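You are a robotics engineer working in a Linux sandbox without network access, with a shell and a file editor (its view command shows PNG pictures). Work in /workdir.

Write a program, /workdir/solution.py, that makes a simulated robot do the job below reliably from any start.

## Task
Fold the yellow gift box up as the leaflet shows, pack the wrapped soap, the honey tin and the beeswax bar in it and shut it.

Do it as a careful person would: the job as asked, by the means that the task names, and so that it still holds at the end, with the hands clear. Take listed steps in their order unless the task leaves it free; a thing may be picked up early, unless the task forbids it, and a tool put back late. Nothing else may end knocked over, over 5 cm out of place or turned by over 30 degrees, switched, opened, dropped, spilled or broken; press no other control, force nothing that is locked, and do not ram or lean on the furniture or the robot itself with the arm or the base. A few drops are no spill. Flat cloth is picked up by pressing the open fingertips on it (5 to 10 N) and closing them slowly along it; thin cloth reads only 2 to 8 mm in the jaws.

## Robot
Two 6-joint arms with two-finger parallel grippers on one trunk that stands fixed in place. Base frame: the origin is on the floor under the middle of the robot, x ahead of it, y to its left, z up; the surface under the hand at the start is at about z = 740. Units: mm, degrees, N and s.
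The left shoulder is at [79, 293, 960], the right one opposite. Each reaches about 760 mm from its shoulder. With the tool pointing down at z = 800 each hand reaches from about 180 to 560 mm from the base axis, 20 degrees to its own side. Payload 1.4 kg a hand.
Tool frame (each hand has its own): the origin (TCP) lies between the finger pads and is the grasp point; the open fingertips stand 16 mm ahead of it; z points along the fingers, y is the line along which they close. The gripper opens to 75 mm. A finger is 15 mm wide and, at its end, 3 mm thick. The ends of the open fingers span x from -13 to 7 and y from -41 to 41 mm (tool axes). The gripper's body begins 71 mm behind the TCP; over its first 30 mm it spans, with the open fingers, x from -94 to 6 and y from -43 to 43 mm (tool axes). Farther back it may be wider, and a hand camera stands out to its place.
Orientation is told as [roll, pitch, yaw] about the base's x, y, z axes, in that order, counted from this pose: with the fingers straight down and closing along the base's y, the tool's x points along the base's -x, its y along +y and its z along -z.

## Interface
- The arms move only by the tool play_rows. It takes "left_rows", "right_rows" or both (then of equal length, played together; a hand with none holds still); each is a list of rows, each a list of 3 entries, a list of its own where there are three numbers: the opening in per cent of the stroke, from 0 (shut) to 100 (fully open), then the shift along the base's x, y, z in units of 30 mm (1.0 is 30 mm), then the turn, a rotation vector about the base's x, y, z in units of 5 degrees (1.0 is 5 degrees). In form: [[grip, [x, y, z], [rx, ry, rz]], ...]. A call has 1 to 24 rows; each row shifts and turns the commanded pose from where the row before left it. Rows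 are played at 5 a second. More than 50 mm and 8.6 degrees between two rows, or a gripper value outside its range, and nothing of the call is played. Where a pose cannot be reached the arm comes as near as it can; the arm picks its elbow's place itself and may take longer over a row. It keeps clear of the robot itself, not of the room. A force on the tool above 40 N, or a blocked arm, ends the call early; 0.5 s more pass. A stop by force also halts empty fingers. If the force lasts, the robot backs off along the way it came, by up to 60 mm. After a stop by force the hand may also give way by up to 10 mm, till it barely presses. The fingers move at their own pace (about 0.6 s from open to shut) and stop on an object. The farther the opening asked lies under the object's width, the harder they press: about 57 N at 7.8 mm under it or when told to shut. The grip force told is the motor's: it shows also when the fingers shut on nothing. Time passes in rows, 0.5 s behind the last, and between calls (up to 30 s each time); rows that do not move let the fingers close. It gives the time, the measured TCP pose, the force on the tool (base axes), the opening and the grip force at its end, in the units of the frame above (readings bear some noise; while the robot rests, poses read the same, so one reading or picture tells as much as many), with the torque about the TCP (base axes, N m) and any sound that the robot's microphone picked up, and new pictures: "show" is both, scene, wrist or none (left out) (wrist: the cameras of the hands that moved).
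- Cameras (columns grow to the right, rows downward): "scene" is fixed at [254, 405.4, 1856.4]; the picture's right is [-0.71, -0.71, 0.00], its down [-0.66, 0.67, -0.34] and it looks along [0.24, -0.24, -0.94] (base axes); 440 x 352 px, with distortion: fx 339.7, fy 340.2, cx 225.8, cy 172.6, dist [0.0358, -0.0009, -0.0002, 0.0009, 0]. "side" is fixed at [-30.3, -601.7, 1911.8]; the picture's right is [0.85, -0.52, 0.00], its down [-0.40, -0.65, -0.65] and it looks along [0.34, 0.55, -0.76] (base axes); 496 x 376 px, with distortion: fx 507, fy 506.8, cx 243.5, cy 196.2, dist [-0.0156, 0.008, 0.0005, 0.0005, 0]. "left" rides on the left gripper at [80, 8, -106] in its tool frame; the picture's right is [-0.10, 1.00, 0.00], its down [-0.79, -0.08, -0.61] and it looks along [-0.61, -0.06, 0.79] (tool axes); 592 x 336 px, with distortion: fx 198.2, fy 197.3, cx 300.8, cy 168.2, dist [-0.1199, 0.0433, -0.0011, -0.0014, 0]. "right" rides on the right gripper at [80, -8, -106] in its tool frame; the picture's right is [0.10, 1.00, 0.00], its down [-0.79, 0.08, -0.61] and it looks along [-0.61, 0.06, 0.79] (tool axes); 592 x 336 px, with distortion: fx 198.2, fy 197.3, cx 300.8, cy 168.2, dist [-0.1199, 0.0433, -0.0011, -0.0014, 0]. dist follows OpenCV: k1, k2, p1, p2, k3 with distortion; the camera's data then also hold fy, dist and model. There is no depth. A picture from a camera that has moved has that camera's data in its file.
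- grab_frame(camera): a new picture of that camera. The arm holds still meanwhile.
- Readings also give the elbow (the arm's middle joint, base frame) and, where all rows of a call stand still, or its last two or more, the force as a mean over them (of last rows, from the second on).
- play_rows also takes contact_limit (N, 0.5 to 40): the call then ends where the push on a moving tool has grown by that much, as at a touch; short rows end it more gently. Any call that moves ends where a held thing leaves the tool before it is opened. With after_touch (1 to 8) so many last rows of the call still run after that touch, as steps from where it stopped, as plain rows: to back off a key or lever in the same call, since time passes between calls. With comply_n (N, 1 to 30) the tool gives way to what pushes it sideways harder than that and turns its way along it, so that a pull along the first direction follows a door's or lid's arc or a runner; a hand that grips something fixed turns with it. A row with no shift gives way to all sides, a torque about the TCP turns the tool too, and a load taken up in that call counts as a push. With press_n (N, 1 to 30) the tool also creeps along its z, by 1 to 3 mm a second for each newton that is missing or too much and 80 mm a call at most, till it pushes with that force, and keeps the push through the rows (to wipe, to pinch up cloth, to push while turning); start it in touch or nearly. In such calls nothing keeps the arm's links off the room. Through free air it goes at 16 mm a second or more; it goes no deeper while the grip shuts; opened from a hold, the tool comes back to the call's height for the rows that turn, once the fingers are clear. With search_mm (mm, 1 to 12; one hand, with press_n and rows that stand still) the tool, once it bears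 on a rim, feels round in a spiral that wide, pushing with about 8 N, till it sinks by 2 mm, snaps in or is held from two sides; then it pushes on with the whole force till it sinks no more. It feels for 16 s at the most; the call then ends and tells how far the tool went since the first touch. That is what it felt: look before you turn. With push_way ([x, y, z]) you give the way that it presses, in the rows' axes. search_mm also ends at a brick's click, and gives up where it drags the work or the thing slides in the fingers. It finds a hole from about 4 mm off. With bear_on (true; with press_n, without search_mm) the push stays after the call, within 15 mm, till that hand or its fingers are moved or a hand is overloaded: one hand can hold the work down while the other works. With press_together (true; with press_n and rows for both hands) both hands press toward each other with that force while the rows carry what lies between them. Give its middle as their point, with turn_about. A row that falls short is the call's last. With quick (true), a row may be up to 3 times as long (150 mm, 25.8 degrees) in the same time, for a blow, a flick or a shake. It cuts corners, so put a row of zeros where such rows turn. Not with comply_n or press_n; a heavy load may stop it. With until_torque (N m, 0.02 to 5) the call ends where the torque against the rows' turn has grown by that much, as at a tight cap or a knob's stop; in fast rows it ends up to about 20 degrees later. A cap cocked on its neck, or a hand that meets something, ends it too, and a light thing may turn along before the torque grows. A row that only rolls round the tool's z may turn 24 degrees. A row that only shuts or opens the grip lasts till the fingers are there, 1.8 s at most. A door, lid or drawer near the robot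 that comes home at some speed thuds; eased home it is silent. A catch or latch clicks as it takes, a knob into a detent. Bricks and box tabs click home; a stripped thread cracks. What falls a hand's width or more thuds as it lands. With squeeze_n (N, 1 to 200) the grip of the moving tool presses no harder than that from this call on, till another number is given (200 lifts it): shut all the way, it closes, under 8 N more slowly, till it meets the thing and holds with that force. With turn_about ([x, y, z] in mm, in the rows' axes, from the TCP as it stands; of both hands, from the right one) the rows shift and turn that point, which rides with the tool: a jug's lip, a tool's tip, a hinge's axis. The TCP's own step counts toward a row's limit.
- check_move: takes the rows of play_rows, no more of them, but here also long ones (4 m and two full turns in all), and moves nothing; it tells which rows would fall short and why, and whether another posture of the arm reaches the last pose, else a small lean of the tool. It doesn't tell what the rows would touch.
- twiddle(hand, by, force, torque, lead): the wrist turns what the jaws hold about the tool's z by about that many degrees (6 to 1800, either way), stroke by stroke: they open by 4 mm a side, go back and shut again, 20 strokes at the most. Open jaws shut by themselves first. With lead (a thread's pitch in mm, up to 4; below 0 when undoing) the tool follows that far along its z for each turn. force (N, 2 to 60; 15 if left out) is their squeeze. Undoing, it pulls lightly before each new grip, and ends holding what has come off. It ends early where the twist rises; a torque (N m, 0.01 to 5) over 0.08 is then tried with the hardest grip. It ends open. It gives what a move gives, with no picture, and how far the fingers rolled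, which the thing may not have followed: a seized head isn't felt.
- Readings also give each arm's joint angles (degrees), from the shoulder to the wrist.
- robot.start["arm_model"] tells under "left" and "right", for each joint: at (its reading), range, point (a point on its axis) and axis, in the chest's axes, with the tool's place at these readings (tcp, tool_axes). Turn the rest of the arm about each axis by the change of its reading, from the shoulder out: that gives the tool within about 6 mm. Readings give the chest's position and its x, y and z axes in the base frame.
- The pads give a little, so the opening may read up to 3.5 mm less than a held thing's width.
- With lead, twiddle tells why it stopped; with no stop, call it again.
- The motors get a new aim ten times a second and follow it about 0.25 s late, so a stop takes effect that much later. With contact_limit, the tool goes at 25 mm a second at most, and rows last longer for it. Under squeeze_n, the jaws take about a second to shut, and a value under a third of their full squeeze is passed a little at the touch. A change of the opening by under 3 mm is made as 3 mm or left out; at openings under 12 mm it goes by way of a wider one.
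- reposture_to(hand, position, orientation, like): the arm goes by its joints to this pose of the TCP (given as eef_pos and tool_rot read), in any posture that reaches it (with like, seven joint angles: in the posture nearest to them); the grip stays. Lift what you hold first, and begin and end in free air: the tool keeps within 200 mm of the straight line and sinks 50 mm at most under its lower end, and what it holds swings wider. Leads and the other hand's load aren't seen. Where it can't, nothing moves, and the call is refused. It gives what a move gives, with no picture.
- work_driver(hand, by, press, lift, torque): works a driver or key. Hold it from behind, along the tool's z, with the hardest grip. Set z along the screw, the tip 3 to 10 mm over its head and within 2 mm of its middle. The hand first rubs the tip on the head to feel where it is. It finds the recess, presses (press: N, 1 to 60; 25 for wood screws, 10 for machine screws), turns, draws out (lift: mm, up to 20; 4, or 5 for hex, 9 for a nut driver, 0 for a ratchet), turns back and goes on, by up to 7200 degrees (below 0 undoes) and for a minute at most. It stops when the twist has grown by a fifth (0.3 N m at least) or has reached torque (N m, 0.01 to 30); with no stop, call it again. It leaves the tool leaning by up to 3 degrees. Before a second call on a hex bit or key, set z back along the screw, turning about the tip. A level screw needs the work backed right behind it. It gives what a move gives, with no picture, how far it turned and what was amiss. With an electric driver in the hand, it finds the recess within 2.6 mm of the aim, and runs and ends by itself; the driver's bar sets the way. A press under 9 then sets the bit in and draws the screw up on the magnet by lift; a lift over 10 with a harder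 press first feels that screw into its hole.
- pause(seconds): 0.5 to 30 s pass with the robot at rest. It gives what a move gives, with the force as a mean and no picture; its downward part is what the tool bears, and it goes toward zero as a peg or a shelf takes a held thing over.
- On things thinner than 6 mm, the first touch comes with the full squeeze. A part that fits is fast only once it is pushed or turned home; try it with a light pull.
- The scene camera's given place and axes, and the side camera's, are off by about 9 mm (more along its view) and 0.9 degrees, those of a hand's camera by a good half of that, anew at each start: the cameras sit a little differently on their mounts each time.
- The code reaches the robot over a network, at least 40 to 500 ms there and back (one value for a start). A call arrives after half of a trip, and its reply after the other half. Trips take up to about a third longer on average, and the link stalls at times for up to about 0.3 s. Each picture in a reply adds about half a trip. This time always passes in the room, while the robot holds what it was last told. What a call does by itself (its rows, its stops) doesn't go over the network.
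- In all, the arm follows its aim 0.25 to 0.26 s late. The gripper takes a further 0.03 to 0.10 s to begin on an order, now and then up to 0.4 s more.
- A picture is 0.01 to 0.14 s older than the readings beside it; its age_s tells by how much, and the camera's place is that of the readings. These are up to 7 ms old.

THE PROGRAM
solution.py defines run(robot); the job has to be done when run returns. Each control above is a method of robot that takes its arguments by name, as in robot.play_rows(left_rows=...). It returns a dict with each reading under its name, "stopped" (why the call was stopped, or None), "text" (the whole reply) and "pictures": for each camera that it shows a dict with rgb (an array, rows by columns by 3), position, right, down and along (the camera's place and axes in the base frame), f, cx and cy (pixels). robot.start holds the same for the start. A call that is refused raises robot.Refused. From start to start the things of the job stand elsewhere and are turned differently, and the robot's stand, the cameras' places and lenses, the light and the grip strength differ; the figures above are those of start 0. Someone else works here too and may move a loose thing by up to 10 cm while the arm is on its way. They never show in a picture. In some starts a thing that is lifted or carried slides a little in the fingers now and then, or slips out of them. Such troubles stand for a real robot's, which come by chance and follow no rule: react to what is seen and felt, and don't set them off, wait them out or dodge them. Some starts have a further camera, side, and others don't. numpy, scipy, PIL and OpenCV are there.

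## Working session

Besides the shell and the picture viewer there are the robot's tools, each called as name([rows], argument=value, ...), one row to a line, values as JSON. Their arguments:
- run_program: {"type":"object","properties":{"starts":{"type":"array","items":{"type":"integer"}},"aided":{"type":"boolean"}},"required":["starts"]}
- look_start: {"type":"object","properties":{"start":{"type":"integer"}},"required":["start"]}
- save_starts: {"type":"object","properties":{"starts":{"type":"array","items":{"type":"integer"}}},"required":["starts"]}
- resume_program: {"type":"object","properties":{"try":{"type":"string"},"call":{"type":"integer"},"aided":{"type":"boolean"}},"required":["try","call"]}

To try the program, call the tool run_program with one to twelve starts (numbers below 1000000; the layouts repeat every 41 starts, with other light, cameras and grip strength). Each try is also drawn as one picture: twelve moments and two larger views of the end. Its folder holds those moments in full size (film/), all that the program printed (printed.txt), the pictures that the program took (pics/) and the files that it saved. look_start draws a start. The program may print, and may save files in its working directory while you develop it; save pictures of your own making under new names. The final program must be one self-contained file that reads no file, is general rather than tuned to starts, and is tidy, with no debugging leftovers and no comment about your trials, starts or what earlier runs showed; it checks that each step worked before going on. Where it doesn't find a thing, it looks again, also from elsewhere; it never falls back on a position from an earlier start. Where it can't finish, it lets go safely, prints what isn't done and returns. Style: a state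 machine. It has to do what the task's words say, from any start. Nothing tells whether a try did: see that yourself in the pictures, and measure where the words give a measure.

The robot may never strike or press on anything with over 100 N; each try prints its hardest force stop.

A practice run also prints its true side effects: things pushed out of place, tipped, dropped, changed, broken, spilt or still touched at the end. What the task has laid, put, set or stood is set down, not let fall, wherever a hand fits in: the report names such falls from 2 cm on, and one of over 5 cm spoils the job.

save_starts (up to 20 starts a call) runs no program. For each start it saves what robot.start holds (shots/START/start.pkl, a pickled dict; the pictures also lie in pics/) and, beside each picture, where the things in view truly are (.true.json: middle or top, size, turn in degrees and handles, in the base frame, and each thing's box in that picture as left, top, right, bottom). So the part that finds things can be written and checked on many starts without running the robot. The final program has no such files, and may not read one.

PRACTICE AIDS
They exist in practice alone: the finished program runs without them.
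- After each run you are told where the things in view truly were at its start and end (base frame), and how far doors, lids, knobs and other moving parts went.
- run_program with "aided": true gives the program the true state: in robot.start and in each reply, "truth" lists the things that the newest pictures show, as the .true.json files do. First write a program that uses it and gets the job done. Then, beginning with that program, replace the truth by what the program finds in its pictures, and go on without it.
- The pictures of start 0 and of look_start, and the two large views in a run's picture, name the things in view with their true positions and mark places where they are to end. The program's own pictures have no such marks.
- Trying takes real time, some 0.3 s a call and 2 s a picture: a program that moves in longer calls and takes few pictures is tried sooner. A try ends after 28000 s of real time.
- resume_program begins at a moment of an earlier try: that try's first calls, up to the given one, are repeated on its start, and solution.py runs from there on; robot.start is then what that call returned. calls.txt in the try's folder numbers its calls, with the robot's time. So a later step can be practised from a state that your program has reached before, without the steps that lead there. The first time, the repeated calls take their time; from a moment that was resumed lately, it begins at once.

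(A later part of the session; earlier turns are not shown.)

```bash
cd /workdir; cat src/e_job.py
```

```text
# -------------------------------------------------------------------------- the state machine

class State(enum.Enum):
    SURVEY = "finding the blank"
    CALIBRATE = "measuring the arms against the blank"
    CREASE_FRONT = "creasing the front wall"
    RAISE_FRONT = "raising the front wall"
    RAISE_BACK = "raising the back wall"
    FOLD_EARS = "folding the ears in"
    CREASE_FLAP = "bending a side flap up"
    ROLL_WALL = "rolling a side wall in"
    PACK = "packing"
    CREASE_TUCK = "folding the tuck flap"
    FOLD_WING = "folding a wing"
    SHUT_LID = "shutting the lid"
    PRESS_LID = "pressing the lid home"
    FINISH = "taking the hands away"
    DONE = "done"


GRIPS = {"flat": (grip_flat, [(0,), (-45,), (45,)]),
         "front": (grip_front, [(45, 0, -1), (50, -30, 1)]),
         "wall": (grip_wall, [(52,)])}
PARKED = {LEFT: vec(45, -10, 100, 80, 0, 0), RIGHT: vec(-25, -10, 100, 80, 0, 0)}
LATCHED = {"outer": 90, "top": 81, "inner": 99, "front ear": 89.5, "back ear": 89.5}
PACKING_ORDER, PACK_HEIGHT = (WAX, SOAP, TIN), 115
LOOKOUTS = [(480, -280), (620, -130), (440, -20), (340, -200), (600, -420)]
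MOST_TRIES = 5
AMPLE = 12


def rest_after(peak):
    """The angle to which a crease springs back."""
    return 0.68 * peak - 12


def bends_back(fold):
    """Whether anything but the table keeps a fold from going below zero."""
    return fold.endswith(("ear", "wing", "lid", "tuck"))


class Job:
    def __init__(self, robot):
        self.belief = Belief()
        self.rig, self.planner = Rig(robot, self.belief), Planner(self.belief)
        self.first_views = [View(name, picture, robot.start) for name, picture in robot.start["pictures"].items()]
        self.views = []
        self.holds = {LEFT: None, RIGHT: None}      # the kind of hold that each hand has on the box
        self.engaged = set()                        # the hands that are not in free air
        self.load = None                            # the carrying hand, and how to put its good back
        self.spots = {}                             # where each good was last seen
        self.board = None
        self.surveyed = self.creased = self.finished = False
        self.calibrated, self.latched, self.packed = set(), set(), set()
        self.tries = collections.Counter()

    # ------------------------------------------------------------------------- transitions

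    def run(self):
        state, subject = self.next_state()
        while state is not State.DONE:
            self.tries[state, subject] += 1
            if self.tries[state, subject] > MOST_TRIES:
                return self.give_up(state, subject)
            try:
                getattr(self, state.name.lower())(*[subject] * (subject is not None))
            except Shifted:
                self.tries[state, subject] -= 0.5
            except Trouble as trouble:
                print(f"Trouble in {state.value}: {trouble}")
                self.recover()
            state, subject = self.next_state()
        print("The box is folded, packed and shut.")

    def next_state(self):
        """The first step that the box, as last seen, still needs."""
        folds = self.belief.folds
        if not self.surveyed:
            return State.SURVEY, None
        for side in set(HAND) - self.calibrated:
            return State.CALIBRATE, side
        if folds["back"] < 40:
            if folds["front"] < 4 or not self.creased:
                return State.CREASE_FRONT, None
            if folds["front"] < (82 if self.tries[State.RAISE_FRONT, None] < 2 else 72):
                return State.RAISE_FRONT, None
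            return State.RAISE_BACK, None
        loose = [side for side in (RIGHT, LEFT) if side not in self.latched]
        for side in loose:
            if self.open_ears(side):
                return State.FOLD_EARS, side
            if folds[SIDE[side] + "outer"] < 17:
                return State.CREASE_FLAP, side
        for side in loose:
            return State.ROLL_WALL, side
        for good in PACKING_ORDER:
            if good not in self.packed:
                return State.PACK, good
        if folds["lid"] < 55:
            if folds["tuck"] < 62:
                return State.CREASE_TUCK, None
            for side in (RIGHT, LEFT):
                if folds[SIDE[side] + "wing"] < 82:
                    return State.FOLD_WING, side
            return State.SHUT_LID, None
        if folds["lid"] < 86:
            return State.PRESS_LID, None
        return (State.DONE if self.finished else State.FINISH), None

    def open_ears(self, side):
        return [wall for wall in ("front", "back") if self.belief.folds[f"{SIDE[side]}{wall} ear"] < 52]

    def recover(self):
        """Lets go of everything, takes the hands away and measures the whole box again."""
        for step in (self.put_back, self.back_out, self.park, self.look_again):
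            try:
                step()
            except (Trouble, Shifted) as trouble:
                print(f"Trouble in recovering: {trouble}")

    def give_up(self, state, subject):
        self.recover()
        subject = f" ({HAND.get(subject) or subject.name})" if subject else ""
        unpacked = ", ".join(good.name for good in GOODS if good not in self.packed) or "none"
        print(f"Not done: {state.value}{subject} keeps failing. Side walls latched: {len(self.latched)} of 2. "
              f"Goods not packed: {unpacked}. Lid at {self.belief.folds['lid']:.0f} of 90 degrees.")

    # ---------------------------------------------------------------------------- looking

    def look(self, sides=(), check=()):
        """Measures the box, above all the folds to check. Raises Shifted if it has been moved."""
        names = self.rig.fixed_cameras[:2 if check else 1] + [HAND[side] for side in sides]
        self.views = [self.rig.view(name) for name in names]
        belief, before = self.belief, self.belief.place
        mean, cov = belief.mean.copy(), belief.cov.copy()
        for turn, distance in ((0, 0), (24, 100), (60, 260)):
            if distance:
                belief.locate(self.views[0], turn, distance)
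                belief.fit(self.views)
            for name in check:
                belief.sweep(self.views, name, np.arange(-42 if bends_back(name) else 0, 125, 6), 300)
            if belief.fit(self.views):
                break
            belief.mean, belief.cov = mean.copy(), cov.copy()
        else:
            belief.loosen("place", (10, 10, 4))
            raise Trouble("the box does not look as expected")
        if not check and norm((belief.place - before) * (1, 1, 3)) > 22:
            raise Shifted("the box has been moved")

    def expect(self, sigma=6, **angles):
        """Notes what a step should have made of the folds, and that it may have moved the box."""
        for name in self.free_folds():
            self.belief.loosen(name, 3.5 if abs(self.belief[name][0]) > 10 else 1)
        for name, angle in angles.items():
            self.belief.reset(name, angle, sigma)
        self.belief.loosen("place", (3, 3, 1.5))

    def free_folds(self):
        fast = {SIDE[side] + name for side in self.latched for name in LATCHED}
        fast |= {"front", "back"} if self.latched else set()
        return [name for name in FOLDS if name not in fast and "top" not in name]

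    def look_again(self):
        if not self.surveyed or len(self.calibrated) < 2:
            return
        self.belief.loosen("place", (10, 10, 5))
        self.look([LEFT, RIGHT], self.free_folds())

    def note_goods(self, views, goods=GOODS):
        """Notes where these views show the goods that lie outside the box."""
        card = placed(self.belief.place, np.vstack(panel_points(self.belief.folds, "cloud")))
        found = {}
        for good in goods:
            spots = [(misfit + bool(view.side), place) for view in views
                     for misfit, place in spot_good(good, view, self.belief.camera(view), TABLE + BOARD_SIZE[2])
                     if self.planner.clearance(placed(place, Z[None]), skip=("board", *GOODS)) > 25
                     and norm(card[card[:, 2] < TABLE + 30, :2] - place[:2]).min() > 15
                     and all(norm(place[:2] - other[:2]) > 30 for other in found.values())]
            if spots:
                found[good] = min(spots, key=lambda spot: spot[0])[1]
        for good, place in found.items():
            self.note_spot(good, place)
        return found

    def note_spot(self, good, place):
        self.spots[good] = place
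        self.planner.set_solid(good, block(place, good.length, good.width, BOARD_SIZE[2] + good.height))

    def note_room(self, views):
        """Notes the leaflet, the goods, their board, and how near the table surely reaches."""
        for view in views:
            corners = None if view.side else spot_leaflet(view, self.belief.camera(view))
            if corners is not None:
                self.planner.set_solid("leaflet", corners)
                break
        self.note_goods(views)
        known = [np.vstack(self.belief.rims())]
        self.board = spot_board(views[0], self.belief.camera(views[0]), list(self.spots.values()))
        if self.board is not None:
            known.append(block(self.board, *BOARD_SIZE))
            self.planner.set_solid("board", known[-1])
        self.planner.table_edge = np.vstack(known)[:, 0].min() - 20

    # ----------------------------------------------------------------------------- moving

    def follow(self, side, path, place=None):
        self.rig.follow({side: path}, self.belief.place if place is None else place)

    def arm_spheres(self, side, q=None):
        q = self.rig.joints(side) if q is None else q
        return self.belief.true_posture(side, q).spheres(self.rig.arms[side].gap)

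    def travel(self, side, q, gap=None):
        arm = self.rig.arms[side]
        gap = arm.gap if gap is None else gap
        load = 45 if self.load else 0
        width = self.rig.gap(side) if self.load else (gap + arm.gap) / 2
        self.rig.swing(side, self.planner.route(side, arm.aim, q, width, self.arm_spheres(-side), load), gap)

    def make_way(self, side, obstacles):
        """Draws a free arm back until it is well clear of these sets of spheres."""
        for share in (0, 0.35, 0.7, 1):
            q = self.rig.arms[side].aim
            q = q + share * (PARKED[side] - q)
            if self.holds[side] or min(apart(self.arm_spheres(side, q), s) for s in obstacles) > 55:
                break
        if share:
            self.travel(side, q)

    def go_to(self, side, path, place):
        """Brings a hand to the beginning of a path and the other one out of the way."""
        self.let_go(side)
        self.make_way(-side, [self.planner.spheres(side, move, place) for move in path])
        self.travel(side, joints_at(self.belief, side, path[0], place), path[0].gap)

    def begin(self, side, operation, *arguments):
        """Goes to where an operation begins, looks from there and returns its path as then seen."""
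        self.go_to(side, sided(operation, side, self.belief.folds, *arguments), self.belief.place)
        self.look([side])
        self.engaged.add(side)
        return sided(operation, side, self.belief.folds, *arguments)

    def end(self, side, *also, **angles):
        """After an operation: measures the folds that it should have made or may have changed."""
        self.engaged.discard(side)
        self.expect(**angles)
        self.look([side], [*angles, *also])

    def hold(self, side, kind, operation, *arguments):
        path = self.begin(side, operation, *arguments)
        self.follow(side, path.stage(0))
        self.holds[side] = kind
        self.belief.loosen("place", (1.5, 1.5, 0.7))
        return path

    def held(self, side):
        return self.rig.goal(side, self.belief.place)

    def let_go(self, side):
        if self.holds[side]:
            self.holds[side] = None
            self.follow(side, release(self.held(side)))
            self.engaged.discard(side)
            self.belief.loosen("place", (2, 2, 1))

    def park(self):
        for side in sorted(HAND, key=lambda side: -self.rig.readings[HAND[side] + "_eef_pos"][2]):
            self.let_go(side)
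            self.travel(side, PARKED[side])

    def back_out(self):
        """Opens and withdraws the hands from wherever a step has left them."""
        for side in HAND:
            arm, start = self.rig.arms[side], self.rig.measured(side)
            if side in self.engaged:
                pinching = arm.gap < self.rig.gap(side) - 0.8 or self.holds[side] in ("front", "wall", "ear")
                opened = start.then(gap=min(self.rig.gap(side) + 24 * pinching, STROKE), squeeze=FULL_SQUEEZE)
                ways = [-start.axes[:, 2] * length + rise * Z for length, rise in ((90, 10), (60, 40), (20, 70))]
                ends = [opened.then(start.point + way) for way in ways]
                end = max(ends, key=lambda move: min(self.planner.leeway(side, move, ON_TABLE), 3))
                arm.goal = start
                try:
                    self.follow(side, [start, opened, end], ON_TABLE)
                except Trouble as trouble:
                    print(f"Trouble in withdrawing: {trouble}")
            self.holds[side] = None
        self.engaged.clear()
        for side in HAND:
            self.rig.resync(side)

    def put_back(self):
        load, self.load = self.load, None
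        if load and self.rig.gap(load[0]) > 10:
            side, path, place = load
            if side in self.engaged:
                start = self.rig.measured(side)
                self.follow(side, [start.then(vec(*start.point[:2], PACK_HEIGHT))], ON_TABLE)
            self.travel(side, joints_at(self.belief, side, path[0], place))
            self.follow(side, path, place)

    def carry(self, side, legs):
        """Slides the box, which this hand holds, through these places."""
        grip, start = self.held(side), self.belief.place
        way = np.vstack([np.linspace(a, b, 4)[1:] for a, b in zip([start, *legs], legs)])
        card = np.vstack(panel_points(self.belief.folds, "rim"))
        self.make_way(-side, [self.planner.spheres(side, grip, place) for place in way]
                      + [(placed(place, card), np.full(len(card), -25)) for place in way])

        def at(place, lift, force):
            axes, origin = table_frame(place)
            return grip.then(grip.point + lift * Z, stride=16).moved(axes, origin - TABLE * Z).then(force=force)

        if self.holds[side] == "flat":
            # The fingertips only both bear on the card, and turn it, while they do not pull it.
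            path = Path()
            for place, before in zip(way[2::3], [start, *legs]):
                pull = vec(*(place - before)[:2], 0)
                path += [at(vec(*before[:2], place[2]), 0, grip.force).then(dwell=0.4),
                         at(place, 0, grip.force + 7 * pull / (norm(pull) + 1)).then(dwell=0.4),
< truncated lines 323-516 >
...red(), tilts[0])]).on(-holder)[0]
        return path, [Task(-holder, path.stage(0) + path.stage(1) + path.stage(2), tipped)]

    def raise_back(self):
        def tasks(holder, grip):
            path, tipping = self.tipped_tasks(holder, grip, raise_back, BACK_TILTS)
            presser = sided(press, holder, {}, *BACK_PRESS)
            return tipping + [Task(holder, presser), Task(-holder, path.stage(3), presser[-1])]

        holder = self.station([LEFT, RIGHT], "front", tasks, [{"back": 40}, {"back": 60}])
        swing = self.take_tipped(-holder, raise_back, BACK_TILTS)
        self.holds[-holder] = "wing"
        self.expect(3, back=14, **{SIDE[-holder] + "wing": 20})
        self.hold(holder, "press", press, *BACK_PRESS)
        self.follow(-holder, swing)
        self.holds[-holder] = None
        self.expect(4, lid=-8, **{SIDE[-holder] + "wing": 3})
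        self.belief.reset("back", 64, 6)
        self.let_go(holder)
        self.end(-holder, back=64)

    def side_station(self, side):
        """The other hand brings the box to where this one can do the ears and the flap of its side."""
        def tasks(holder, grip):
            path, tipping = self.tipped_tasks(holder, grip, crease_flap, FLAP_TILTS)
            ears = [sided(fold_ear, side, self.belief.folds, wall) for wall in self.open_ears(side)]
            return tipping + [Task(side, part, grip) for part in (path.stage(3), *ears)]

        self.station([-side], "front", tasks)

    def fold_ears(self, side):
        self.side_station(side)
        self.bear_down(-side, 8)
        for wall in self.open_ears(side):
            self.follow(side, self.begin(side, fold_ear, wall))
            self.end(side, *["back"] * (wall == "back"), **{f"{SIDE[side]}{wall} ear": 75})

    def crease_flap(self, side):
        self.side_station(side)
        bend = self.take_tipped(side, crease_flap, FLAP_TILTS)
        self.bear_down(-side, 6)
        self.follow(side, bend)
        self.expect(2, **{SIDE[side] + "top": 1, SIDE[side] + "inner": 1})
        self.end(side, **{SIDE[side] + "outer": 30})

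    def roll_wall(self, side):
        folds, first = self.belief.folds, not self.latched
        rolls = {s: sided(roll_wall, s, folds) for s in HAND}
        if first:
            ear = sided(hold_back_ear, -side, folds)
            tasks = [Task(-side, ear), Task(side, rolls[side], ear[-1]), Task(-side, rolls[-side], rolls[side][-1])]
            if self.holds[side] != "front" or self.planner.comfort_here(tasks) < 6:
                self.station([side], "front", lambda holder, grip: [Task(-side, ear.stage(0), grip), *tasks])
            ear = self.hold(-side, "ear", hold_back_ear)
            self.expect(2, back=68, **{SIDE[-side] + "back ear": UPRIGHT})
        else:
            self.station([-side], "wall", lambda holder, grip: [Task(side, rolls[side], grip)])
            self.bear_down(-side, 6)
        path, clicks = self.begin(side, roll_wall), self.rig.clicks
        self.follow(side, path.stage(0))
        if first:
            self.follow(-side, ear.stage(1))
        self.follow(side, path.stage(1))
        for force in (20, 25):
            if self.rig.clicks == clicks:
                self.follow(side, [self.held(side).then(force=-force * Z, dwell=0.6)])
        self.expect(1 if self.rig.clicks > clicks else 8, front=UPRIGHT, back=UPRIGHT,
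                    **{SIDE[side] + name: angle for name, angle in LATCHED.items()})
        if self.rig.clicks == clicks:
            raise Trouble("the tab did not click")
        self.latched.add(side)
        self.follow(side, path.stage(2))
        self.holds[side] = "wall" if first else "latch"
        self.belief.loosen("lid", 4)
        self.let_go(-side)

    def facing(self, spot):
        """A frame at this spot whose x points away from the right shoulder."""
        return vec(*spot[:2], atan2(*(spot[:2] - shoulder_of(RIGHT)[:2])[::-1]))

    def look_down_on(self, spot):
        """A picture of a spot on the table, taken by the right hand from as near as it gets."""
        frame = self.facing(spot)
        paths = [Path.start((-back, 0, height), leaning(0, lean), STROKE) for back, height, lean in
                 ((-20, 110, 15), (20, 110, 30), (-60, 150, -10), (70, 125, 38), (150, 140, 40), (30, 220, 25))]
        card = placed(self.belief.place, np.vstack(panel_points(self.belief.folds, "cloud")))

        def room(path):
            spheres = self.planner.spheres(RIGHT, path[0], frame)
            return min(self.planner.leeway(RIGHT, path[0], frame), apart(spheres, (card, np.zeros(len(card)))) - 15,
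                       self.planner.clearance(*spheres) - 15, 6)

        self.go_to(RIGHT, max(paths, key=room), frame)
        return self.rig.view("right")

    def find_good(self, good):
        """Looks for a good until the right hand's camera has seen it from close by."""
        for lookout in [None, *LOOKOUTS]:
            if good not in self.spots:
                if lookout is None:
                    self.park()
                views = [self.look_down_on(vec(*lookout))] if lookout else []
                self.note_goods(views + [self.rig.view(name) for name in self.rig.fixed_cameras])
            while good in self.spots:
                spot, view = self.spots[good], self.look_down_on(self.spots[good])
                del self.spots[good], self.planner.solids[good]
                if good in self.note_goods([view], [good]) and norm((self.spots[good] - spot)[:2]) < 40:
                    return True
        return False

    def support_at(self, place):
        if self.board is None:
            return BOARD_SIZE[2]
        on_board = (np.abs((vec(*place[:2], 0) - vec(*self.board[:2], 0)) @ rot(self.board[2] * Z)) < BOARD_SIZE / 2)
        return BOARD_SIZE[2] * on_board.all()

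    def room_for(self, side, move, frames, good):
        """How clear a hand on a good stays of the box and of the other things."""
        card = placed(self.belief.place, np.vstack(panel_points(self.belief.folds, "cloud")))
        centres, radii = self.planner.spheres(side, move, frames)
        radii = radii - 13 * (radii < 20)       # the fingers are much flatter than their spheres
        return np.minimum(apart((centres, radii), (card, np.full(len(card), 8))),
                          self.planner.clearance(centres, radii, skip=("board", good)))

    def best_pick(self, good, place, sides, grasps, skews):
        """Hand, frame and grasp of the most comfortable grip on a good, or None."""
        turns = [(turn, 0) for turn in range(0, 360, 15)] if good.round else itertools.product((0, 180), skews)
        turns, skews = np.array(list(turns)).T
        frames, best = place + np.outer(turns + skews, Z), (2, None)
        for side, (lean, offset) in itertools.product(sides, grasps):
            if good.round and offset:
                continue
            path = pick_good(good, self.support_at(place), (lean, offset))
            liking = 16 - np.abs(skews) / 4 + offset / 6 - abs(lean) / 20 - 2 * (side == LEFT)
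            score = np.min([liking, self.room_for(side, path[2], frames, good),
                            *(self.planner.leeway(side, move, frames) for move in path)], 0)
            if score.max() > best[0]:
                best = score.max(), (side, frames[score.argmax()], (lean, offset))
        return best[1]

    def pack(self, good):
        tasks = [Task(RIGHT, set_good(g, vec(*g.berth), PACKING_GRASP, PACK_HEIGHT)) for g in GOODS]
        if self.planner.comfort_here(tasks) < 6:
            self.station(sorted(HAND, key=lambda side: not self.holds[side]), "wall", lambda holder, grip: tasks)
        for side in HAND:
            self.let_go(side)
        if not self.find_good(good):
            if self.seen_inside(good):
                return self.packed.add(good)
            raise Trouble(f"the {good.name} is not to be seen")
        direct = self.best_pick(good, self.spots[good], [RIGHT], [PACKING_GRASP], (-10, 0, 10))
        if not direct:
            return self.fetch(good)
        self.pick(good, *direct)
        self.put(RIGHT, set_good(good, vec(*good.berth), PACKING_GRASP, PACK_HEIGHT), None)
        self.packed.add(good)

    def fetch(self, good):
        """Brings a good that is hard to reach to where the right hand can take it well."""
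        most = 35 if good is WAX else 20
        pick = self.best_pick(good, self.spots[good], HAND, FETCHING_GRASPS, np.arange(-most, most + 1, 5))
        if pick:
            self.pick(good, *pick)
            self.shuttle(good, *pick)
        else:
            self.pull(good)
        raise Shifted(f"the {good.name} has been brought nearer")

    def pick(self, good, side, frame, grasp):
        support = self.support_at(frame)
        path = pick_good(good, support, grasp)
        self.go_to(side, path, frame)
        del self.spots[good], self.planner.solids[good]
        self.engaged.add(side)
        self.follow(side, path, frame)
        self.load = side, set_good(good, support * Z, grasp, 85), frame
        self.engaged.discard(side)

    def put(self, side, path, place):
        """Sets the carried good down along a path in the frame at this place, or in the box."""
        self.go_to(side, path, self.belief.place if place is None else place)
        if place is None:
            self.look([side])
        self.engaged.add(side)
        self.follow(side, path.stage(0), place)
        self.load = None
        self.follow(side, path.stage(1), place)
        self.engaged.discard(side)

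    def shuttle(self, good, side, frame, grasp):
        """Sets the carried good down on a free spot of the board or of the table."""
        middle = frame if self.board is None else self.board
        spots = [*placed(middle, np.outer(range(-100, 101, 25), Y))[:, :2],
                 *itertools.product(range(340, 541, 50), range(-440, -39, 50))]
        places = np.array([(*spot, yaw) for spot in spots for yaw in range(-90, 91, 30)])
        card = cKDTree(np.vstack(self.belief.rims()))

        def comfort(place):
            support = self.support_at(place)
            body = np.vstack([block(place, good.length + 10, good.width + wider, 20) for wider in (50, -good.width)])
            free = min(self.planner.clearance(body, skip=("board",) * bool(support)), card.query(body)[0].min() - 30)
            if free < 0 or body[:, 0].min() < self.planner.table_edge + 20:
                return -np.inf
            moves = [(side, move) for move in set_good(good, support * Z, grasp, 85)[:3:2]]
            moves += [(RIGHT, move) for move in pick_good(good, support, PACKING_GRASP)[:3:2]]
            room = min(18, *(self.planner.leeway(s, move, place) for s, move in moves))
            if room > 3:
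                room = min(room, *(self.room_for(s, move, place, good) for s, move in moves[1::2]))
            return room - norm(place - frame) / 100

        place = max(places, key=comfort)
        if comfort(place) < 0:
            raise Trouble(f"there is no free spot for the {good.name}")
        self.put(side, set_good(good, self.support_at(place) * Z, grasp, 85), place)
        self.note_spot(good, place)

    def pull(self, good):
        """Draws a good that no grasp reaches nearer, as far as its way is free."""
        place, frame = self.spots[good], self.facing(self.spots[good])
        way = rot(frame[2] * Z) @ X
        free = [distance for distance in range(10, 91, 10) if self.planner.clearance(
            block(place - distance * way, good.length, good.width, 20), skip=("board", good)) > 0]
        distance = max([d for k, d in enumerate(free) if d == 10 * k + 10] + [20])
        paths = [pull_good(good, self.support_at(place), lean, spin, distance)
                 for lean, spin in ((45, 0), (55, 90), (62, 90), (68, 90))]
        path = max(paths, key=lambda path: min(5, *(self.planner.leeway(RIGHT, move, frame) for move in path)))
        self.go_to(RIGHT, path, frame)
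        self.engaged.add(RIGHT)
        self.follow(RIGHT, path, frame)
        self.engaged.discard(RIGHT)
        self.note_spot(good, place - distance * way)

    def seen_inside(self, good):
        path = set_good(good, vec(0, 0, CARD), PACKING_GRASP, PACK_HEIGHT + 30)
        self.go_to(RIGHT, [path[0].then(gap=STROKE)], self.belief.place)
        views = [self.rig.view(name) for name in (*self.rig.fixed_cameras, "right")]
        return any(norm(place[:2] - self.belief.place[:2]) < 70 for view in views for height in (CARD, 20)
                   for _, place in spot_good(good, view, self.belief.camera(view), TABLE + height))

    def lid_station(self, holders, operations):
        """A holder brings the box to where the other hand can do the first of these, or all of them."""
        folds = self.belief.folds
        later = {**folds, "tuck": max(folds["tuck"], 78), "lid": -15}
        for count in range(len(operations), 0, -1):
            def tasks(holder, grip):
                return [Task(-holder, sided(operation, -holder, later if k else folds), grip)
                        for k, operation in enumerate(operations[:count])]
            try:
                holder = self.station(holders, "wall", tasks, [{"lid": -50}] * (crease_tuck in operations))
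            except Trouble:
                if count == 1 or self.engaged - {side for side in HAND if self.holds[side]}:
                    raise
            else:
                self.bear_down(holder, 6)
                return -holder

    def crease_tuck(self):
        side = self.lid_station([LEFT], [crease_tuck, fold_wing])
        self.follow(side, self.begin(side, crease_tuck))
        self.end(side, lid=-16, tuck=80)

    def fold_wing(self, side):
        last = self.belief.folds[SIDE[-side] + "wing"] >= 82
        self.lid_station([-side], [fold_wing, shut_lid] if last else [fold_wing])
        self.follow(side, self.begin(side, fold_wing))
        self.belief.loosen("lid", 4)
        self.end(side, **{SIDE[side] + "wing": 95})

    def shut_lid(self):
        side = self.lid_station(sorted(HAND, key=lambda side: not self.holds[side]), [shut_lid])
        path = self.begin(side, shut_lid)
        self.follow(side, path.stage(0))
        self.holds[-side] = None
        way_out = release(self.held(-side), 100)
        self.follow(-side, way_out.to(way_out[-1].point + vec(0, -side * 70, 40)))
        self.engaged.discard(-side)
        self.follow(side, path.stage(1))
        self.expect(2, tuck=92, **{SIDE[s] + "wing": 92 for s in HAND})
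        self.belief.loosen("place", (8, 8, 4))
        self.end(side, lid=90)

    def press_lid(self):
        side = max(HAND, key=lambda s: self.planner.comfort_here([Task(s, sided(press_lid, s, self.belief.folds))]))
        self.follow(side, self.begin(side, press_lid))
        self.end(side, lid=90)

    def finish(self):
        self.park()
        self.look(check=["lid"])
        self.finished = self.belief.folds["lid"] >= 86


def run(robot):
    Job(robot).run()
```

```bash
cd /workdir; sed -n 318,520p src/e_job.py
```

```text
            path = Path()
            for place, before in zip(way[2::3], [start, *legs]):
                pull = vec(*(place - before)[:2], 0)
                path += [at(vec(*before[:2], place[2]), 0, grip.force).then(dwell=0.4),
                         at(place, 0, grip.force + 7 * pull / (norm(pull) + 1)).then(dwell=0.4),
                         at(place, 0, grip.force).then(dwell=0.2)]
        else:
            path = Path(at(place, 1, 0 * Z) for place in way)
            path.append(at(way[-1], 0, grip.force[2] * Z).then(trim=2.5, expect=(0.8, 14)))
        self.belief.mean[self.belief.slots["place"]] = legs[-1]
        self.belief.loosen("place", (3, 3, 1.5))
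        self.follow(side, path, ON_TABLE)

    def plan_station(self, side, kind, tasks, shapes, footing):
        """(score, side, grip's arguments, places on the way) for each way this hand can bring the box."""
        operation, options = GRIPS[kind]
        if self.holds[side] == kind:
            grips = [(None, self.held(side))]
        else:
            paths = [(option, sided(operation, side, self.belief.folds, *option)) for option in options]
            grips = [(option, path[-1]) for option, path in paths
                     if self.planner.comfort_here([Task(side, path)], footing=FOOTING * 0.3) > 0]
        plans = []
        for option, grip in grips:
            exit_ = Task(side, release(grip)[-1:])
            score, legs = self.planner.station(side, grip, [exit_, *tasks(grip)], shapes, footing)
            if legs is not None:
                plans.append((score, side, option, legs))
        return plans

    def station(self, holders, kind, tasks, shapes=(), footing=FOOTING):
        """Has one of the holders take the box and slide it to where `tasks(side, grip)` have room."""
        shapes = [self.belief.folds] + [{**self.belief.folds, **shape} for shape in shapes]
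        for relay in (True, False):
            plans = [plan for side in holders
                     for plan in self.plan_station(side, kind, functools.partial(tasks, side), shapes, footing)]
            if plans:
                _, side, option, legs = max(plans, key=lambda plan: plan[0] + 2 * (plan[1] == holders[0]))
                self.bring(side, kind, option, legs)
                return side
            if relay:
                self.relay(holders, kind)
        raise Trouble("there is no place with room for this step")

    def relay(self, holders, kind):
        """Has the other hand slide the box to where a holder can take it."""
        operation, options = GRIPS[kind]
        plans = []
        for side, option in itertools.product(holders, options):
            task = Task(side, sided(operation, side, self.belief.folds, *option))
            plans += self.plan_station(-side, kind, lambda grip: [task], [self.belief.folds], FOOTING)
        if plans:
            _, side, option, legs = max(plans, key=lambda plan: plan[0])
            self.bring(side, kind, option, legs)

    def bring(self, side, kind, option, legs):
        if option is not None:
            self.let_go(-side)
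            self.hold(side, kind, GRIPS[kind][0], *option)
            if kind == "front":
                self.belief.reset("front", UPRIGHT - 1, 2)
        if legs:
            self.let_go(-side)
            self.carry(side, legs)

    def bear_down(self, side, force):
        self.follow(side, [self.held(side).then(force=-force * Z)])

    # ------------------------------------------------------------------------- the states

    def survey(self):
        aside = vec(15 * (self.tries[State.SURVEY, None] - 1), 0, 0, 0, 0, 0)
        for side, arm in self.rig.arms.items():
            self.rig.swing(side, [lifted(arm.aim, 50), PARKED[side] + side * aside], STROKE)
        fixed = [self.rig.view(name) for name in self.rig.fixed_cameras]
        for view in fixed:
            self.belief.reset("place", (420, 150, 0), (300, 300, 90))
            self.belief.locate(view, 88, 300)
            if self.belief.fit([view]):
                break
        else:
            raise Trouble("the blank is not to be seen")
        self.note_room(fixed)
        self.surveyed = True

    def calibrate(self, side):
        """Photographs the flat blank from several postures, which tells the arm's errors."""
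        shots = []
        for q, gap in zip(self.viewpoints(side), itertools.cycle((STROKE, 35, 10))):
            self.travel(side, q, gap)
            shots.append([self.rig.view("scene"), self.rig.view(HAND[side])])
        self.travel(side, PARKED[side])
        hand_views = [view for view in self.first_views if view.side == side] + [shot[1] for shot in shots]
        self.belief.fit_mount(side, hand_views)
        matches = 0
        for self.views in shots:
            if not self.belief.fit(self.views[:1]):
                self.belief.locate(self.views[0], 48, 160)
            matches += self.belief.fit(self.views)
        if matches < len(shots) - 2:
            raise Trouble(f"the {HAND[side]} camera does not see the blank well")
        self.calibrated.add(side)
        if len(self.calibrated) == 2:
            self.views = [self.rig.view(name) for name in self.rig.fixed_cameras]
            self.belief.fit(self.views)
            self.note_room(self.views + [view for view in self.first_views if view.side == RIGHT])

    def viewpoints(self, side, count=6):
        """Unlike postures from which a hand's camera sees the blank, in a short order."""
        centre = vec(*self.belief.place[:2], TABLE)
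        bearing = atan2(*(centre - shoulder_of(side))[1::-1])
        q = self.planner.random.uniform(np.r_[bearing - 35, LOWEST[1:] + 8], np.r_[bearing + 35, HIGHEST[1:] - 8], (40000, 6))
        arm = Posture(side, q)
        eye, sight = arm.tcp + arm.axes @ EYE, arm.axes @ SIGHT
        distance = norm(centre - eye)
        good = ((dot(centre - eye, sight) > 0.9 * distance) & (eye[:, 2] - TABLE > 0.55 * distance) & (distance > 200)
                & (arm.axes[:, 2, 2] < -0.6) & (arm.tcp[:, 2] > TABLE + 60))
        q, distance = q[good], distance[good]
        spheres = Posture(side, q).spheres(STROKE)
        room = np.min([self.planner.clearance(*spheres), apart(spheres, self.arm_spheres(-side)) - 30,
                       (spheres[0][..., 2] - spheres[1]).min(-1) - TABLE, 6 * leeway(side, q)], 0)
        candidates = q[room > 45][np.argsort(distance[room > 45])[:max(30, (distance[room > 45] < 310).sum())]]
        if len(candidates) < count:
            raise Trouble("there is no room to look at the blank")
        chosen = [candidates[norm(candidates - self.rig.arms[side].aim).argmin()]]
        while len(chosen) < count:
            distances = norm((candidates[:, None] - chosen) * (2, 1, 1, 1, 1, 0.6)).min(1)
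            chosen.append(candidates[np.argsort(distances)[int(0.85 * len(distances))]])
        orders = ([chosen[0], *rest] for rest in itertools.permutations(chosen[1:]))
        return min(orders, key=lambda order: np.abs(np.diff([*order, PARKED[side]], axis=0)).max(1).sum())

    def first_with_room(self, ways, footing=FOOTING):
        """Of (way, tasks) in the order of liking, the first with ample room here, or the best, or None."""
        best = (-np.inf, None)
        for way, tasks in ways:
            best = max(best, (self.planner.comfort_here(tasks, footing=footing), way), key=lambda pair: pair[0])
            if best[0] > AMPLE:
                break
        return best[1]

    def crease_ways(self):
        for peak, side, y, anchor in itertools.product((52, 43, 34), HAND, (35, -35), (1, -1)):
            yield (side, peak, anchor, y), [Task(side, sided(crease_front, side, {}, peak, anchor, y))]

    def raise_ways(self, angle):
        slants = (25, 16, 7)[:1 + (angle > 13) + (angle > 19)]
        for spot, slant, yaw, side in itertools.product(FRONT_PRESSES, slants, (70, 45), HAND):
            presser, swing = sided(press, -side, {}, *spot), sided(raise_front, side, {"front": angle}, slant, yaw)
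            yield (side, slant, yaw, spot), [Task(-side, presser, swing[0]), Task(side, swing, presser[-1])]

    def drag_blank(self, angle):
        """Slides the blank under the fingertips to where there is room for the front wall."""
        tasks = [Task(LEFT, crease_front({}, 34, 1, 35)), *next(self.raise_ways(angle))[1]]
        plans = [plan for side in HAND for plan in
                 self.plan_station(side, "flat", lambda grip: tasks, [self.belief.folds], FLAT_FOOTING)]
        if not plans:
            raise Trouble("there is no place with room for the front wall")
        _, side, option, legs = max(plans, key=lambda plan: plan[0])
        self.bring(side, "flat", option, legs)
        self.let_go(side)
        self.belief.locate(self.rig.view("scene"), 32, 60)
        self.look([side], ["front"])
        raise Shifted("the blank has been slid")

    def crease_front(self):
        way = self.first_with_room(self.crease_ways(), FLAT_FOOTING)
        if not way or not self.first_with_room(self.raise_ways(rest_after(way[1]))):
            return self.drag_blank(10)
        side, *way = way
        force = 16 + 4 * min(self.tries[State.CREASE_FRONT, None], 3)
        self.follow(side, self.begin(side, crease_front, *way, force))
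        self.engaged.discard(side)
        self.expect(1, front=rest_after(way[0]))
        self.creased = True

    def raise_front(self):
        way = self.first_with_room(self.raise_ways(self.belief.folds["front"]))
        if not way:
            return self.drag_blank(self.belief.folds["front"])
        side, *way, spot = way
        self.go_to(side, sided(raise_front, side, self.belief.folds, *way), self.belief.place)
        self.hold(-side, "press", press, *spot)
        self.follow(side, self.begin(side, raise_front, *way))
        self.let_go(-side)
        self.end(side, "left front ear", "right front ear", front=87)

    def take_tipped(self, side, operation, tilts):
        """The other hand tips the blank; this one takes a flap of it, and both lower it again."""
        path = self.begin(side, operation)
        grip = self.held(-side).then(force=0 * Z, stride=12)
        tips = Path(tilted(grip if side == LEFT else grip.mirrored(), tilt) for tilt in tilts).on(side)
        self.follow(-side, [grip, tips[0]])
        self.follow(side, path.stage(0) + path.stage(1))
        self.rig.follow({side: path.stage(2), -side: tips[1:]}, self.belief.place)
        return path.stage(3)

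    def tipped_tasks(self, holder, grip, operation, tilts):
        path = sided(operation, -holder, self.belief.folds)
        tipped = Path([tilted(grip if holder == RIGHT else grip.mirrored(), tilts[0])]).on(-holder)[0]
        return path, [Task(-holder, path.stage(0) + path.stage(1) + path.stage(2), tipped)]

    def raise_back(self):
        def tasks(holder, grip):
```

```bash
cd /workdir; cat src/d_ops.py
```

```text
# ---------------------------------------------------------------------------------- the folds
# Each path is written for the left hand and the left side of the box, in the box's frame. It
# begins in free air, and ends there unless it is a hold. Card springs back, so each fold is
# bent well beyond its angle and kept there for some seconds.

ON_CARD, ON_TWO_CARDS = (0.8, 5), (4, 14)
UPRIGHT = 89


def mirrored_folds(folds, side):
    """The folds as the left hand would meet them if it did the job of this side."""
    if side == LEFT:
        return folds
    swap = {"left": "right", "right": "left"}
    return {" ".join(swap.get(word, word) for word in name.split()): angle for name, angle in folds.items()}


def sided(operation, side, folds, *arguments):
    return operation(mirrored_folds(folds, side), *arguments).on(side)


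def pinch_pose(folds, panel, x, y, heading, camera):
    """Point and tool axes for a pinch on a panel, the fingers pointing along the flat blank's heading."""
    axes, shift = panel_frame(folds, panel)
    fingers, closing = vec(cos(heading), sin(heading), 0), camera * Z
    return axes @ vec(x, y, 0) + shift, axes @ np.c_[np.cross(closing, fingers), closing, fingers]


def pinch(point, axes, gap, distance, squeeze, expect):
    path = Path.start(point - distance * axes[:, 2], axes, gap)
    return path.to(point, trim=3).to(gap=0, squeeze=squeeze, expect=expect)


def press(folds, x, y, axes, force, gap=0):
    point = vec(x, y, CARD)
    path = Path.start(point - 70 * axes[:, 2], axes, gap)
    return path.to(point + 8 * Z).to(point, dwell=0.2).to(force=-force * Z)


FRONT_PRESSES = [(33, y, leaning(heading, lean), 16)
                 for y, heading, lean in ((25, -85, 45), (70, -85, 45), (75, -65, 54))]
BACK_PRESS = (0, 140, slanted(20, -16, 58), 18)


def grip_flat(folds, yaw):
    return press(folds, 0, 0, leaning(0, 0, yaw), 15, gap=STROKE)


def grip_front(folds, y, heading, camera):
    return pinch(*pinch_pose({"front": UPRIGHT}, "front", -93.5, y, heading, camera), 36, 85, 40, ON_CARD)


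def grip_wall(folds, lean):
    axes, point = leaning(0, lean), vec(-5, 85, 58 if lean > 45 else 48)
    path = Path.start(point - 70 * axes[:, 2] + 10 * Z, axes, 34)
    return path.to(point + 8 * Z).to(point, trim=3).to(gap=0, squeeze=40, expect=ON_TWO_CARDS)


def release(goal, distance=85):
    """The way out of a hold."""
    path = Path([goal.then(force=0 * Z, relax=True)])
    if goal.squeeze < FULL_SQUEEZE:
        path.to(gap=32, squeeze=FULL_SQUEEZE)
    return path.back(distance)


def crease_front(folds, peak, anchor, y, force=20):
    """One fingertip stands on the crease, the other takes the free edge and rolls it up."""
    axes, middle = rot(-2.2 * Y) @ leaning(0, 0, -90 * anchor), vec(-94, y, CARD / 2)
    tip = vec(0, 35.5 * anchor, 16)
    foot = middle + axes @ (tip - TIP)
    path = Path.start(middle + 70 * Z, axes, STROKE).to(middle + 8 * Z, trim=1.2)
    path.to(middle, dwell=0.2).to(force=-force * Z, dwell=0.2)
    path.to(foot, tip=tip, dwell=0.2).to(gap=57, squeeze=8, dwell=1.2)
    path.to(axes=rot(6 * Y) @ axes, stride=7).to(axes=rot(peak * Y) @ axes, stride=14, dwell=3,
                                               expect=(60, STROKE))
    path.to(gap=STROKE, squeeze=FULL_SQUEEZE, stride=22, dwell=0.4).to(force=0 * Z)
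    return path.to(foot + vec(0, 0, 25), rot((peak - 6) * Y) @ axes).to(foot + vec(0, 0, 85), rot(10 * Y) @ axes)


def raise_front(folds, slant, yaw):
    """The shut fingers lift the front wall's edge and push the wall right over."""
    def behind(angle):
        return vec(-WALL_X - 62 * cos(angle) - 5 * sin(angle), 35, 2 + 62 * sin(angle) - 3 * cos(angle))

    def push(angle, force):
        axes = slanted(np.clip((110 - angle) / 2.4, 0, slant), -15, yaw)
        return dict(point=behind(angle), axes=axes, force=force * vec(sin(angle), 0, cos(angle)))

    angle = folds["front"]
    height, edge = max(5, RIM * sin(angle) - 9), -WALL_X - RIM * cos(angle)
    path = Path.start((edge - 20, 35, height + 70), push(0, 0)["axes"], 0).to((edge - 16, 35, height), trim=1.2)
    if angle < 35:
        path.to((edge + 7, 35, height), force=0.8 * X, stride=12, dwell=0.4)
        path.to((edge + 11, 35, height + 10), force=X + Z).to((-105, 35, max(30, height + 16)))
    for step, force in ((50, 1.3), (65, 1.6), (80, 1.8), (95, 2), (110, 2.2), (125, 2.5), (135, 3), (142, 4)):
        if step > angle:
            path.to(**push(step, force), stride=14)
    path.to(**push(147, 6), dwell=2).to(trim=1.5, dwell=3.5)
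    for step in (135, 115, 100, 80):
        path.to(behind(step), force=0 * Z, stride=20, relax=True)
    return path.to((-100, 35, 110))


def tilted(move, angle):
    """A move on the blank when that is tipped so that its left side rises."""
    return move.turned(angle * X, vec(0, -WALL_Y, 0))


def fork(flat, bent, angle):
    """Slips the open jaws over a flap of the tipped blank and shuts them."""
    goal = tilted(Path.start(flat[0], bent[1], 50)[0], angle)
    way = rot(angle * X) @ flat[1][:, 2]
    path = Path.start(goal.point - 70 * way - 40 * goal.axes[:, 2] + 25 * Z, goal.axes, 50)
    path.to(goal.point - 70 * way, stage=1).to(goal.point, dwell=0.2)
    return path.to(rot(angle * X) @ (bent[0] + WALL_Y * Y) - WALL_Y * Y, gap=0, squeeze=50, dwell=1, expect=ON_CARD)


BACK_TILTS, FLAP_TILTS = (14, 9, 4, 0), (12, 10, 5, 0)


def raise_back(folds):
    """Takes the lid by its wing and swings it over with the back wall."""
    def wing(back, bend):
        shape = {"back": back, "left wing": bend, "lid": -max(0, back - 100)}
        return pinch_pose(shape, "left wing", 172, 92, -105, -1)

    start = min(folds["back"], 14)
    path = fork(wing(start, 0), wing(start, 12), BACK_TILTS[0])
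    for back, bend, tilt in zip((4, 9, 14), (15, 18, 20), BACK_TILTS[1:]):
        path.append(tilted(path[-1].then(*wing(max(back, start), bend), stage=2), tilt))
    for back, bend, force in ((30, 12, 0.7), (50, 4, 1.2), (70, 0, 1.6), (90, 0, 2), (105, 0, 2.3),
                              (120, 0, 2.8), (135, 0, 3.3)):
        path.to(*wing(back, bend), force=force * vec(-sin(back), 0, cos(back)), stage=3, dwell=6 * (back == 135))
    for back in (120, 105, 90, 74):
        path.to(*wing(back, 0), force=0 * Z)
    return path.to(gap=34, squeeze=FULL_SQUEEZE).back(80)


def fold_ear(folds, wall):
    """The shut fingers push an ear round."""
    name, sign = f"left {wall} ear", 1 if wall == "back" else -1
    lean, first, last = (56, 8, 40) if wall == "back" else (45, 5, 15)

    def axes(angle):
        return rot(np.interp(angle, (30, 105), (first, last)) * Z) @ rot(-lean * X) @ DOWN

    def behind(angle, distance=7):
        return on_panel({**folds, name: angle}, name, sign * 77.5, 121, -distance)

    start = min(folds[name], 45)
    path = Path.start(behind(start, 25) - 60 * axes(0)[:, 2], axes(0), 0).to(behind(start, 25), trim=2.5)
    for angle in range(15 * math.floor(start / 15 + 0.5), 136, 15):
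        path.to(behind(angle), axes(angle), force=panel_normal({**folds, name: angle}, name) * (0.4 + max(angle, 0) / 100))
    path.to(trim=1.5, dwell=3).to(behind(110), force=0 * Z, relax=True).to(behind(85))
    return path.to(behind(80) - 70 * axes(135)[:, 2])


def crease_flap(folds):
    """Bends a side flap up, so that it stays high enough for a finger to get under it."""
    def flap(outer, top):
        return pinch_pose({"left outer": outer, "left top": top, "left inner": top}, "left inner", 5, 200, -65, -1)

    start = float(np.clip(folds["left outer"], 0, 14))
    path = fork(flap(start, 0), flap(max(start, 4), 5), FLAP_TILTS[0])
    for outer, top, tilt in zip((15, 30, 45), (6, 5, 3), FLAP_TILTS[1:]):
        path.append(tilted(path[-1].then(*flap(outer, top), stage=2), tilt))
    path.to(*flap(60, 0), stage=3).to(*flap(72, 0), trim=2.5, dwell=3.5)
    path.to(*flap(55, 0), relax=True).to(*flap(40, 0))
    return path.to(gap=34, squeeze=FULL_SQUEEZE).back(70)


def hold_back_ear(folds):
    """Holds the box by a back ear; the second stage stands the back wall upright by it."""
    def ear(back, angle):
        return pinch_pose({"back": back, "left back ear": angle}, "left back ear", 97.5, 113, 220, -1)

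    path = pinch(*ear(folds["back"], np.clip(folds["left back ear"], 60, 90)), 41, 80, 60, ON_CARD)
    path.to(*ear(max(68, min(folds["back"], 75)), UPRIGHT), force=-6 * Z)
    for back, force in ((75, 7), (82, 8), (UPRIGHT, 10)):
        path.to(*ear(back, UPRIGHT), force=-force * Z, stage=1, stride=12)
    return path.to(force=-14 * Z)


def roll_wall(folds):
    """One finger rolls the flap up and over; then both squeeze the wall and push its tab home."""
    x, gap = 5, 62
    finger = vec(0, -gap / 2 - 2, 16)

    def axes(lean):
        return rot(-lean * X) @ leaning(0, 32)

    def push(outer, top, lean):
        shape = {"left outer": outer, "left top": top, "left inner": top}
        return dict(point=on_panel(shape, "left inner", x, 216, -4), axes=axes(lean),
                    force=panel_normal(shape, "left inner"))

    path = Path.start((x - 30, 290, 100), axes(45), 7.5).to((x, 255, 25), dwell=0.2).to((x, 195, 25))
    path.to(push(42, 0, 45)["point"]).to(push(48, 2, 42)["point"], axes(42), gap=gap, tip=finger, dwell=0.4)
    path.to(**push(60, 4, 35)).to(**push(80, 8, 15))
    for outer, top, lean in ((87, 18, 5), (88, 28, 0), (88, 37, 0), (88, 46, 0)):
        path.to(**push(outer, top, lean), stage=1, dwell=0.4 * (top == 46))
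    path.to((x, 92 - gap / 2, 55), tip=TIP, force=-Z, dwell=0.6).to((x, 92 - gap / 2, 35), dwell=0.4)
    path.to((x, 72, 28), gap=40, force=0 * Z, dwell=0.4).to((x, 79, 24), gap=26, dwell=0.4)
    path.to((x, 85, 28), gap=0, dwell=1).to(squeeze=10, dwell=0.4).to(squeeze=3, dwell=0.4)
    path.to(force=-15 * Z, dwell=0.4)
    path.to(force=0 * Z, stage=2).to(gap=22, squeeze=FULL_SQUEEZE).to((0, 85, 45))
    return path.to(gap=0, squeeze=40, expect=ON_TWO_CARDS).to(force=-6 * Z)


def crease_tuck(folds):
    """Pinches the tuck flap from the side and bends it far over while the lid leans back."""
    def tuck(lid, angle):
        return pinch_pose({**folds, "lid": lid, "tuck": angle}, "tuck", 248, 52, -105, -1)

    path = pinch(*tuck(folds["lid"], folds["tuck"]), 52, 75, 40, ON_CARD)
    for lid, angle in ((-15, 50), (-25, 90), (-38, 120), (-52, 146)):
        if angle > folds["tuck"]:
            path.to(*tuck(lid, angle), trim=3, dwell=4.5 * (angle == 146))
    path.to(*tuck(-30, 115), relax=True).to(*tuck(-10, 92)).to(*tuck(5, 86), dwell=2).to(*tuck(-8, 86))
    return path.to(gap=30, squeeze=FULL_SQUEEZE).back(70)


def fold_wing(folds):
    """One finger pushes a wing round; then the jaws clamp it against the lid."""
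    def at(y, inward):
        return on_panel(folds, "lid", 165, y, inward)

    axes, gap, radius = pinch_pose(folds, "lid", 165, 0, -110, -1)[1], 56, 46
    path = Path.start(at(180, -25) + 15 * Z, axes, gap, vec(0, -gap / 2 - 2, 16)).to(at(77 + radius, -22), trim=2.5)
    for angle, lead in ((10, 3), (30, 7), (52, 8), (75, 7), (100, 4), (122, 2)):
        path.to(at(77 + radius * cos(angle), lead + radius * sin(angle)), trim=3)
    path.to(at(42, 13), tip=TIP, gap=32, relax=True, dwell=0.4).to(at(38, 7), gap=14, stride=8, dwell=4)
    return path.to(at(42, 16), gap=50, stride=22, dwell=0.4).to(at(110, 16)).to(at(180, 0))


def shut_lid(folds):
    """The jaws span the ridge of lid and tuck, steer the tuck into the box and press the lid home."""
    back, tip = 91, vec(7, 0, 16)

    def astride(lid, tuck):
        shape = {"back": back, "lid": lid, "tuck": tuck}
        rear, fore = on_panel(shape, "lid", 189, 30, -1.5), on_panel(shape, "tuck", 259, 30, -1.5)
        across = (rear - fore) / norm(rear - fore)
        fingers = cos(65) * vec(across[2], 0, -across[0]) - sin(65) * Y
        return (rear + fore) / 2, np.c_[np.cross(across, fingers), across, fingers], norm(rear - fore)

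    lid = folds["back"] + folds["lid"] - back
    point, axes, _ = astride(lid, folds["tuck"])
    path = Path.start(point - 80 * axes[:, 2], axes, STROKE, tip).to(point, trim=2.5)
    for lead, tuck in ((3, 100), (6, 112), (10, 122)):
        point, axes, gap = astride(lid + lead, tuck)
        path.to(point, axes, gap=gap, force=-2 * Z, dwell=0.4)
    for angle in (15, 35, 50, 60, 70):
        if angle > lid + 10:
            force = (1 + angle / 50) * panel_normal({"back": UPRIGHT, "lid": angle}, "lid") - 1.5 * Z
            path.to(*astride(angle, 122)[:2], force=force, trim=3, stage=1)
    anchor = path[-1].point + path[-1].axes[:, 1] * gap / 2
    path.to(anchor, tip=tip + gap / 2 * Y)
    path.to(axes=astride(45, 122)[1], tip=tip + 20 * Y, gap=40, force=-4 * Z, dwell=0.4)
    path.to(axes=astride(28, 122)[1], tip=tip + 35 * Y, gap=70, dwell=0.4)
    for angle in (80, 90):
        path.to(on_panel({"back": back, "lid": angle}, "lid", 192, 25, -1.5), force=(45 - angle) / 6 * Z, trim=3)
    path.to(force=-15 * Z, dwell=3).to(force=0 * Z, relax=True)
    return path.to(path[-1].point + 80 * Z)


def press_lid(folds):
    """Presses a lid home that is nearly shut."""
    def on_lid(angle):
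        return on_panel({"back": 90, "lid": angle}, "lid", 200, 0, -1.5)

    path = Path.start(on_lid(folds["lid"]) + 60 * Z, leaning(0, 20), 0).to(on_lid(folds["lid"]), dwell=0.2)
    path.to(on_lid(90), force=-6 * Z, stride=10).to(force=-16 * Z, dwell=3).to(force=0 * Z)
    return path.to(on_lid(90) + 80 * Z)


# A grasp is the fingers' lean along a good's length, and their offset from its middle.
PACKING_GRASP = (30, 0)
FETCHING_GRASPS = [(lean, 0) for lean in (15, 0, -15, 30, -30, 40, 46, 52)] + [(46, -20), (52, -20)]


def good_pose(underside, grasp):
    """Point and axes of the fingertips on a good whose length lies along x."""
    lean, offset = grasp
    return underside + vec(14 * sin(lean) / cos(lean) + offset, 0, 3.5 + 7 * abs(sin(lean))), leaning(0, lean)


def pick_good(good, support, grasp):
    """In the good's frame: from above it, down to the grip and up again."""
    point, axes = good_pose(support * Z, grasp)
    holding = (good.width - 7, good.width + 4)
    path = Path.start(point + 60 * Z, axes, min(good.width + 32, STROKE)).to(point + 24 * Z, trim=1.5)
    path.to(point, within=9).to(gap=0, squeeze=28, expect=holding)
    return path.to(point + 70 * Z, expect=holding)


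def set_good(good, underside, grasp, height):
    """From this height down to where the good rests, and up again without it."""
    point, axes = good_pose(underside, grasp)
    above = vec(point[0] - 8, point[1], height)
    path = Path([Path.start(above, axes, 0)[0].then(squeeze=28)])
    path.to(point + 22 * Z, trim=1.5, expect=(good.width - 7, good.width + 4), within=8)
    path.to(point, force=-Z, stride=12, dwell=0.2, within=12)
    path.to(gap=good.width + 9, squeeze=FULL_SQUEEZE, stage=1).to(point + 10 * Z, force=0 * Z)
    return path.to(above, stride=22)


def pull_good(good, support, lean, spin, distance):
    """In a frame that faces away from the arm: the shut fingers draw a good nearer by its top."""
    axes, top = leaning(0, lean) @ rot(spin * Z), vec(-8, 0, support + good.height + 3)
    path = Path.start(top + vec(-20, 0, 50), axes, 0).to(top + 10 * Z, trim=2).to(top, force=-4 * Z, dwell=0.4)
    path.to(top - distance * X, force=-4 * Z - 2 * X, stride=10, dwell=0.4).to(force=0 * Z)
    return path.to(top + vec(-distance, 0, 50), stride=22)
```

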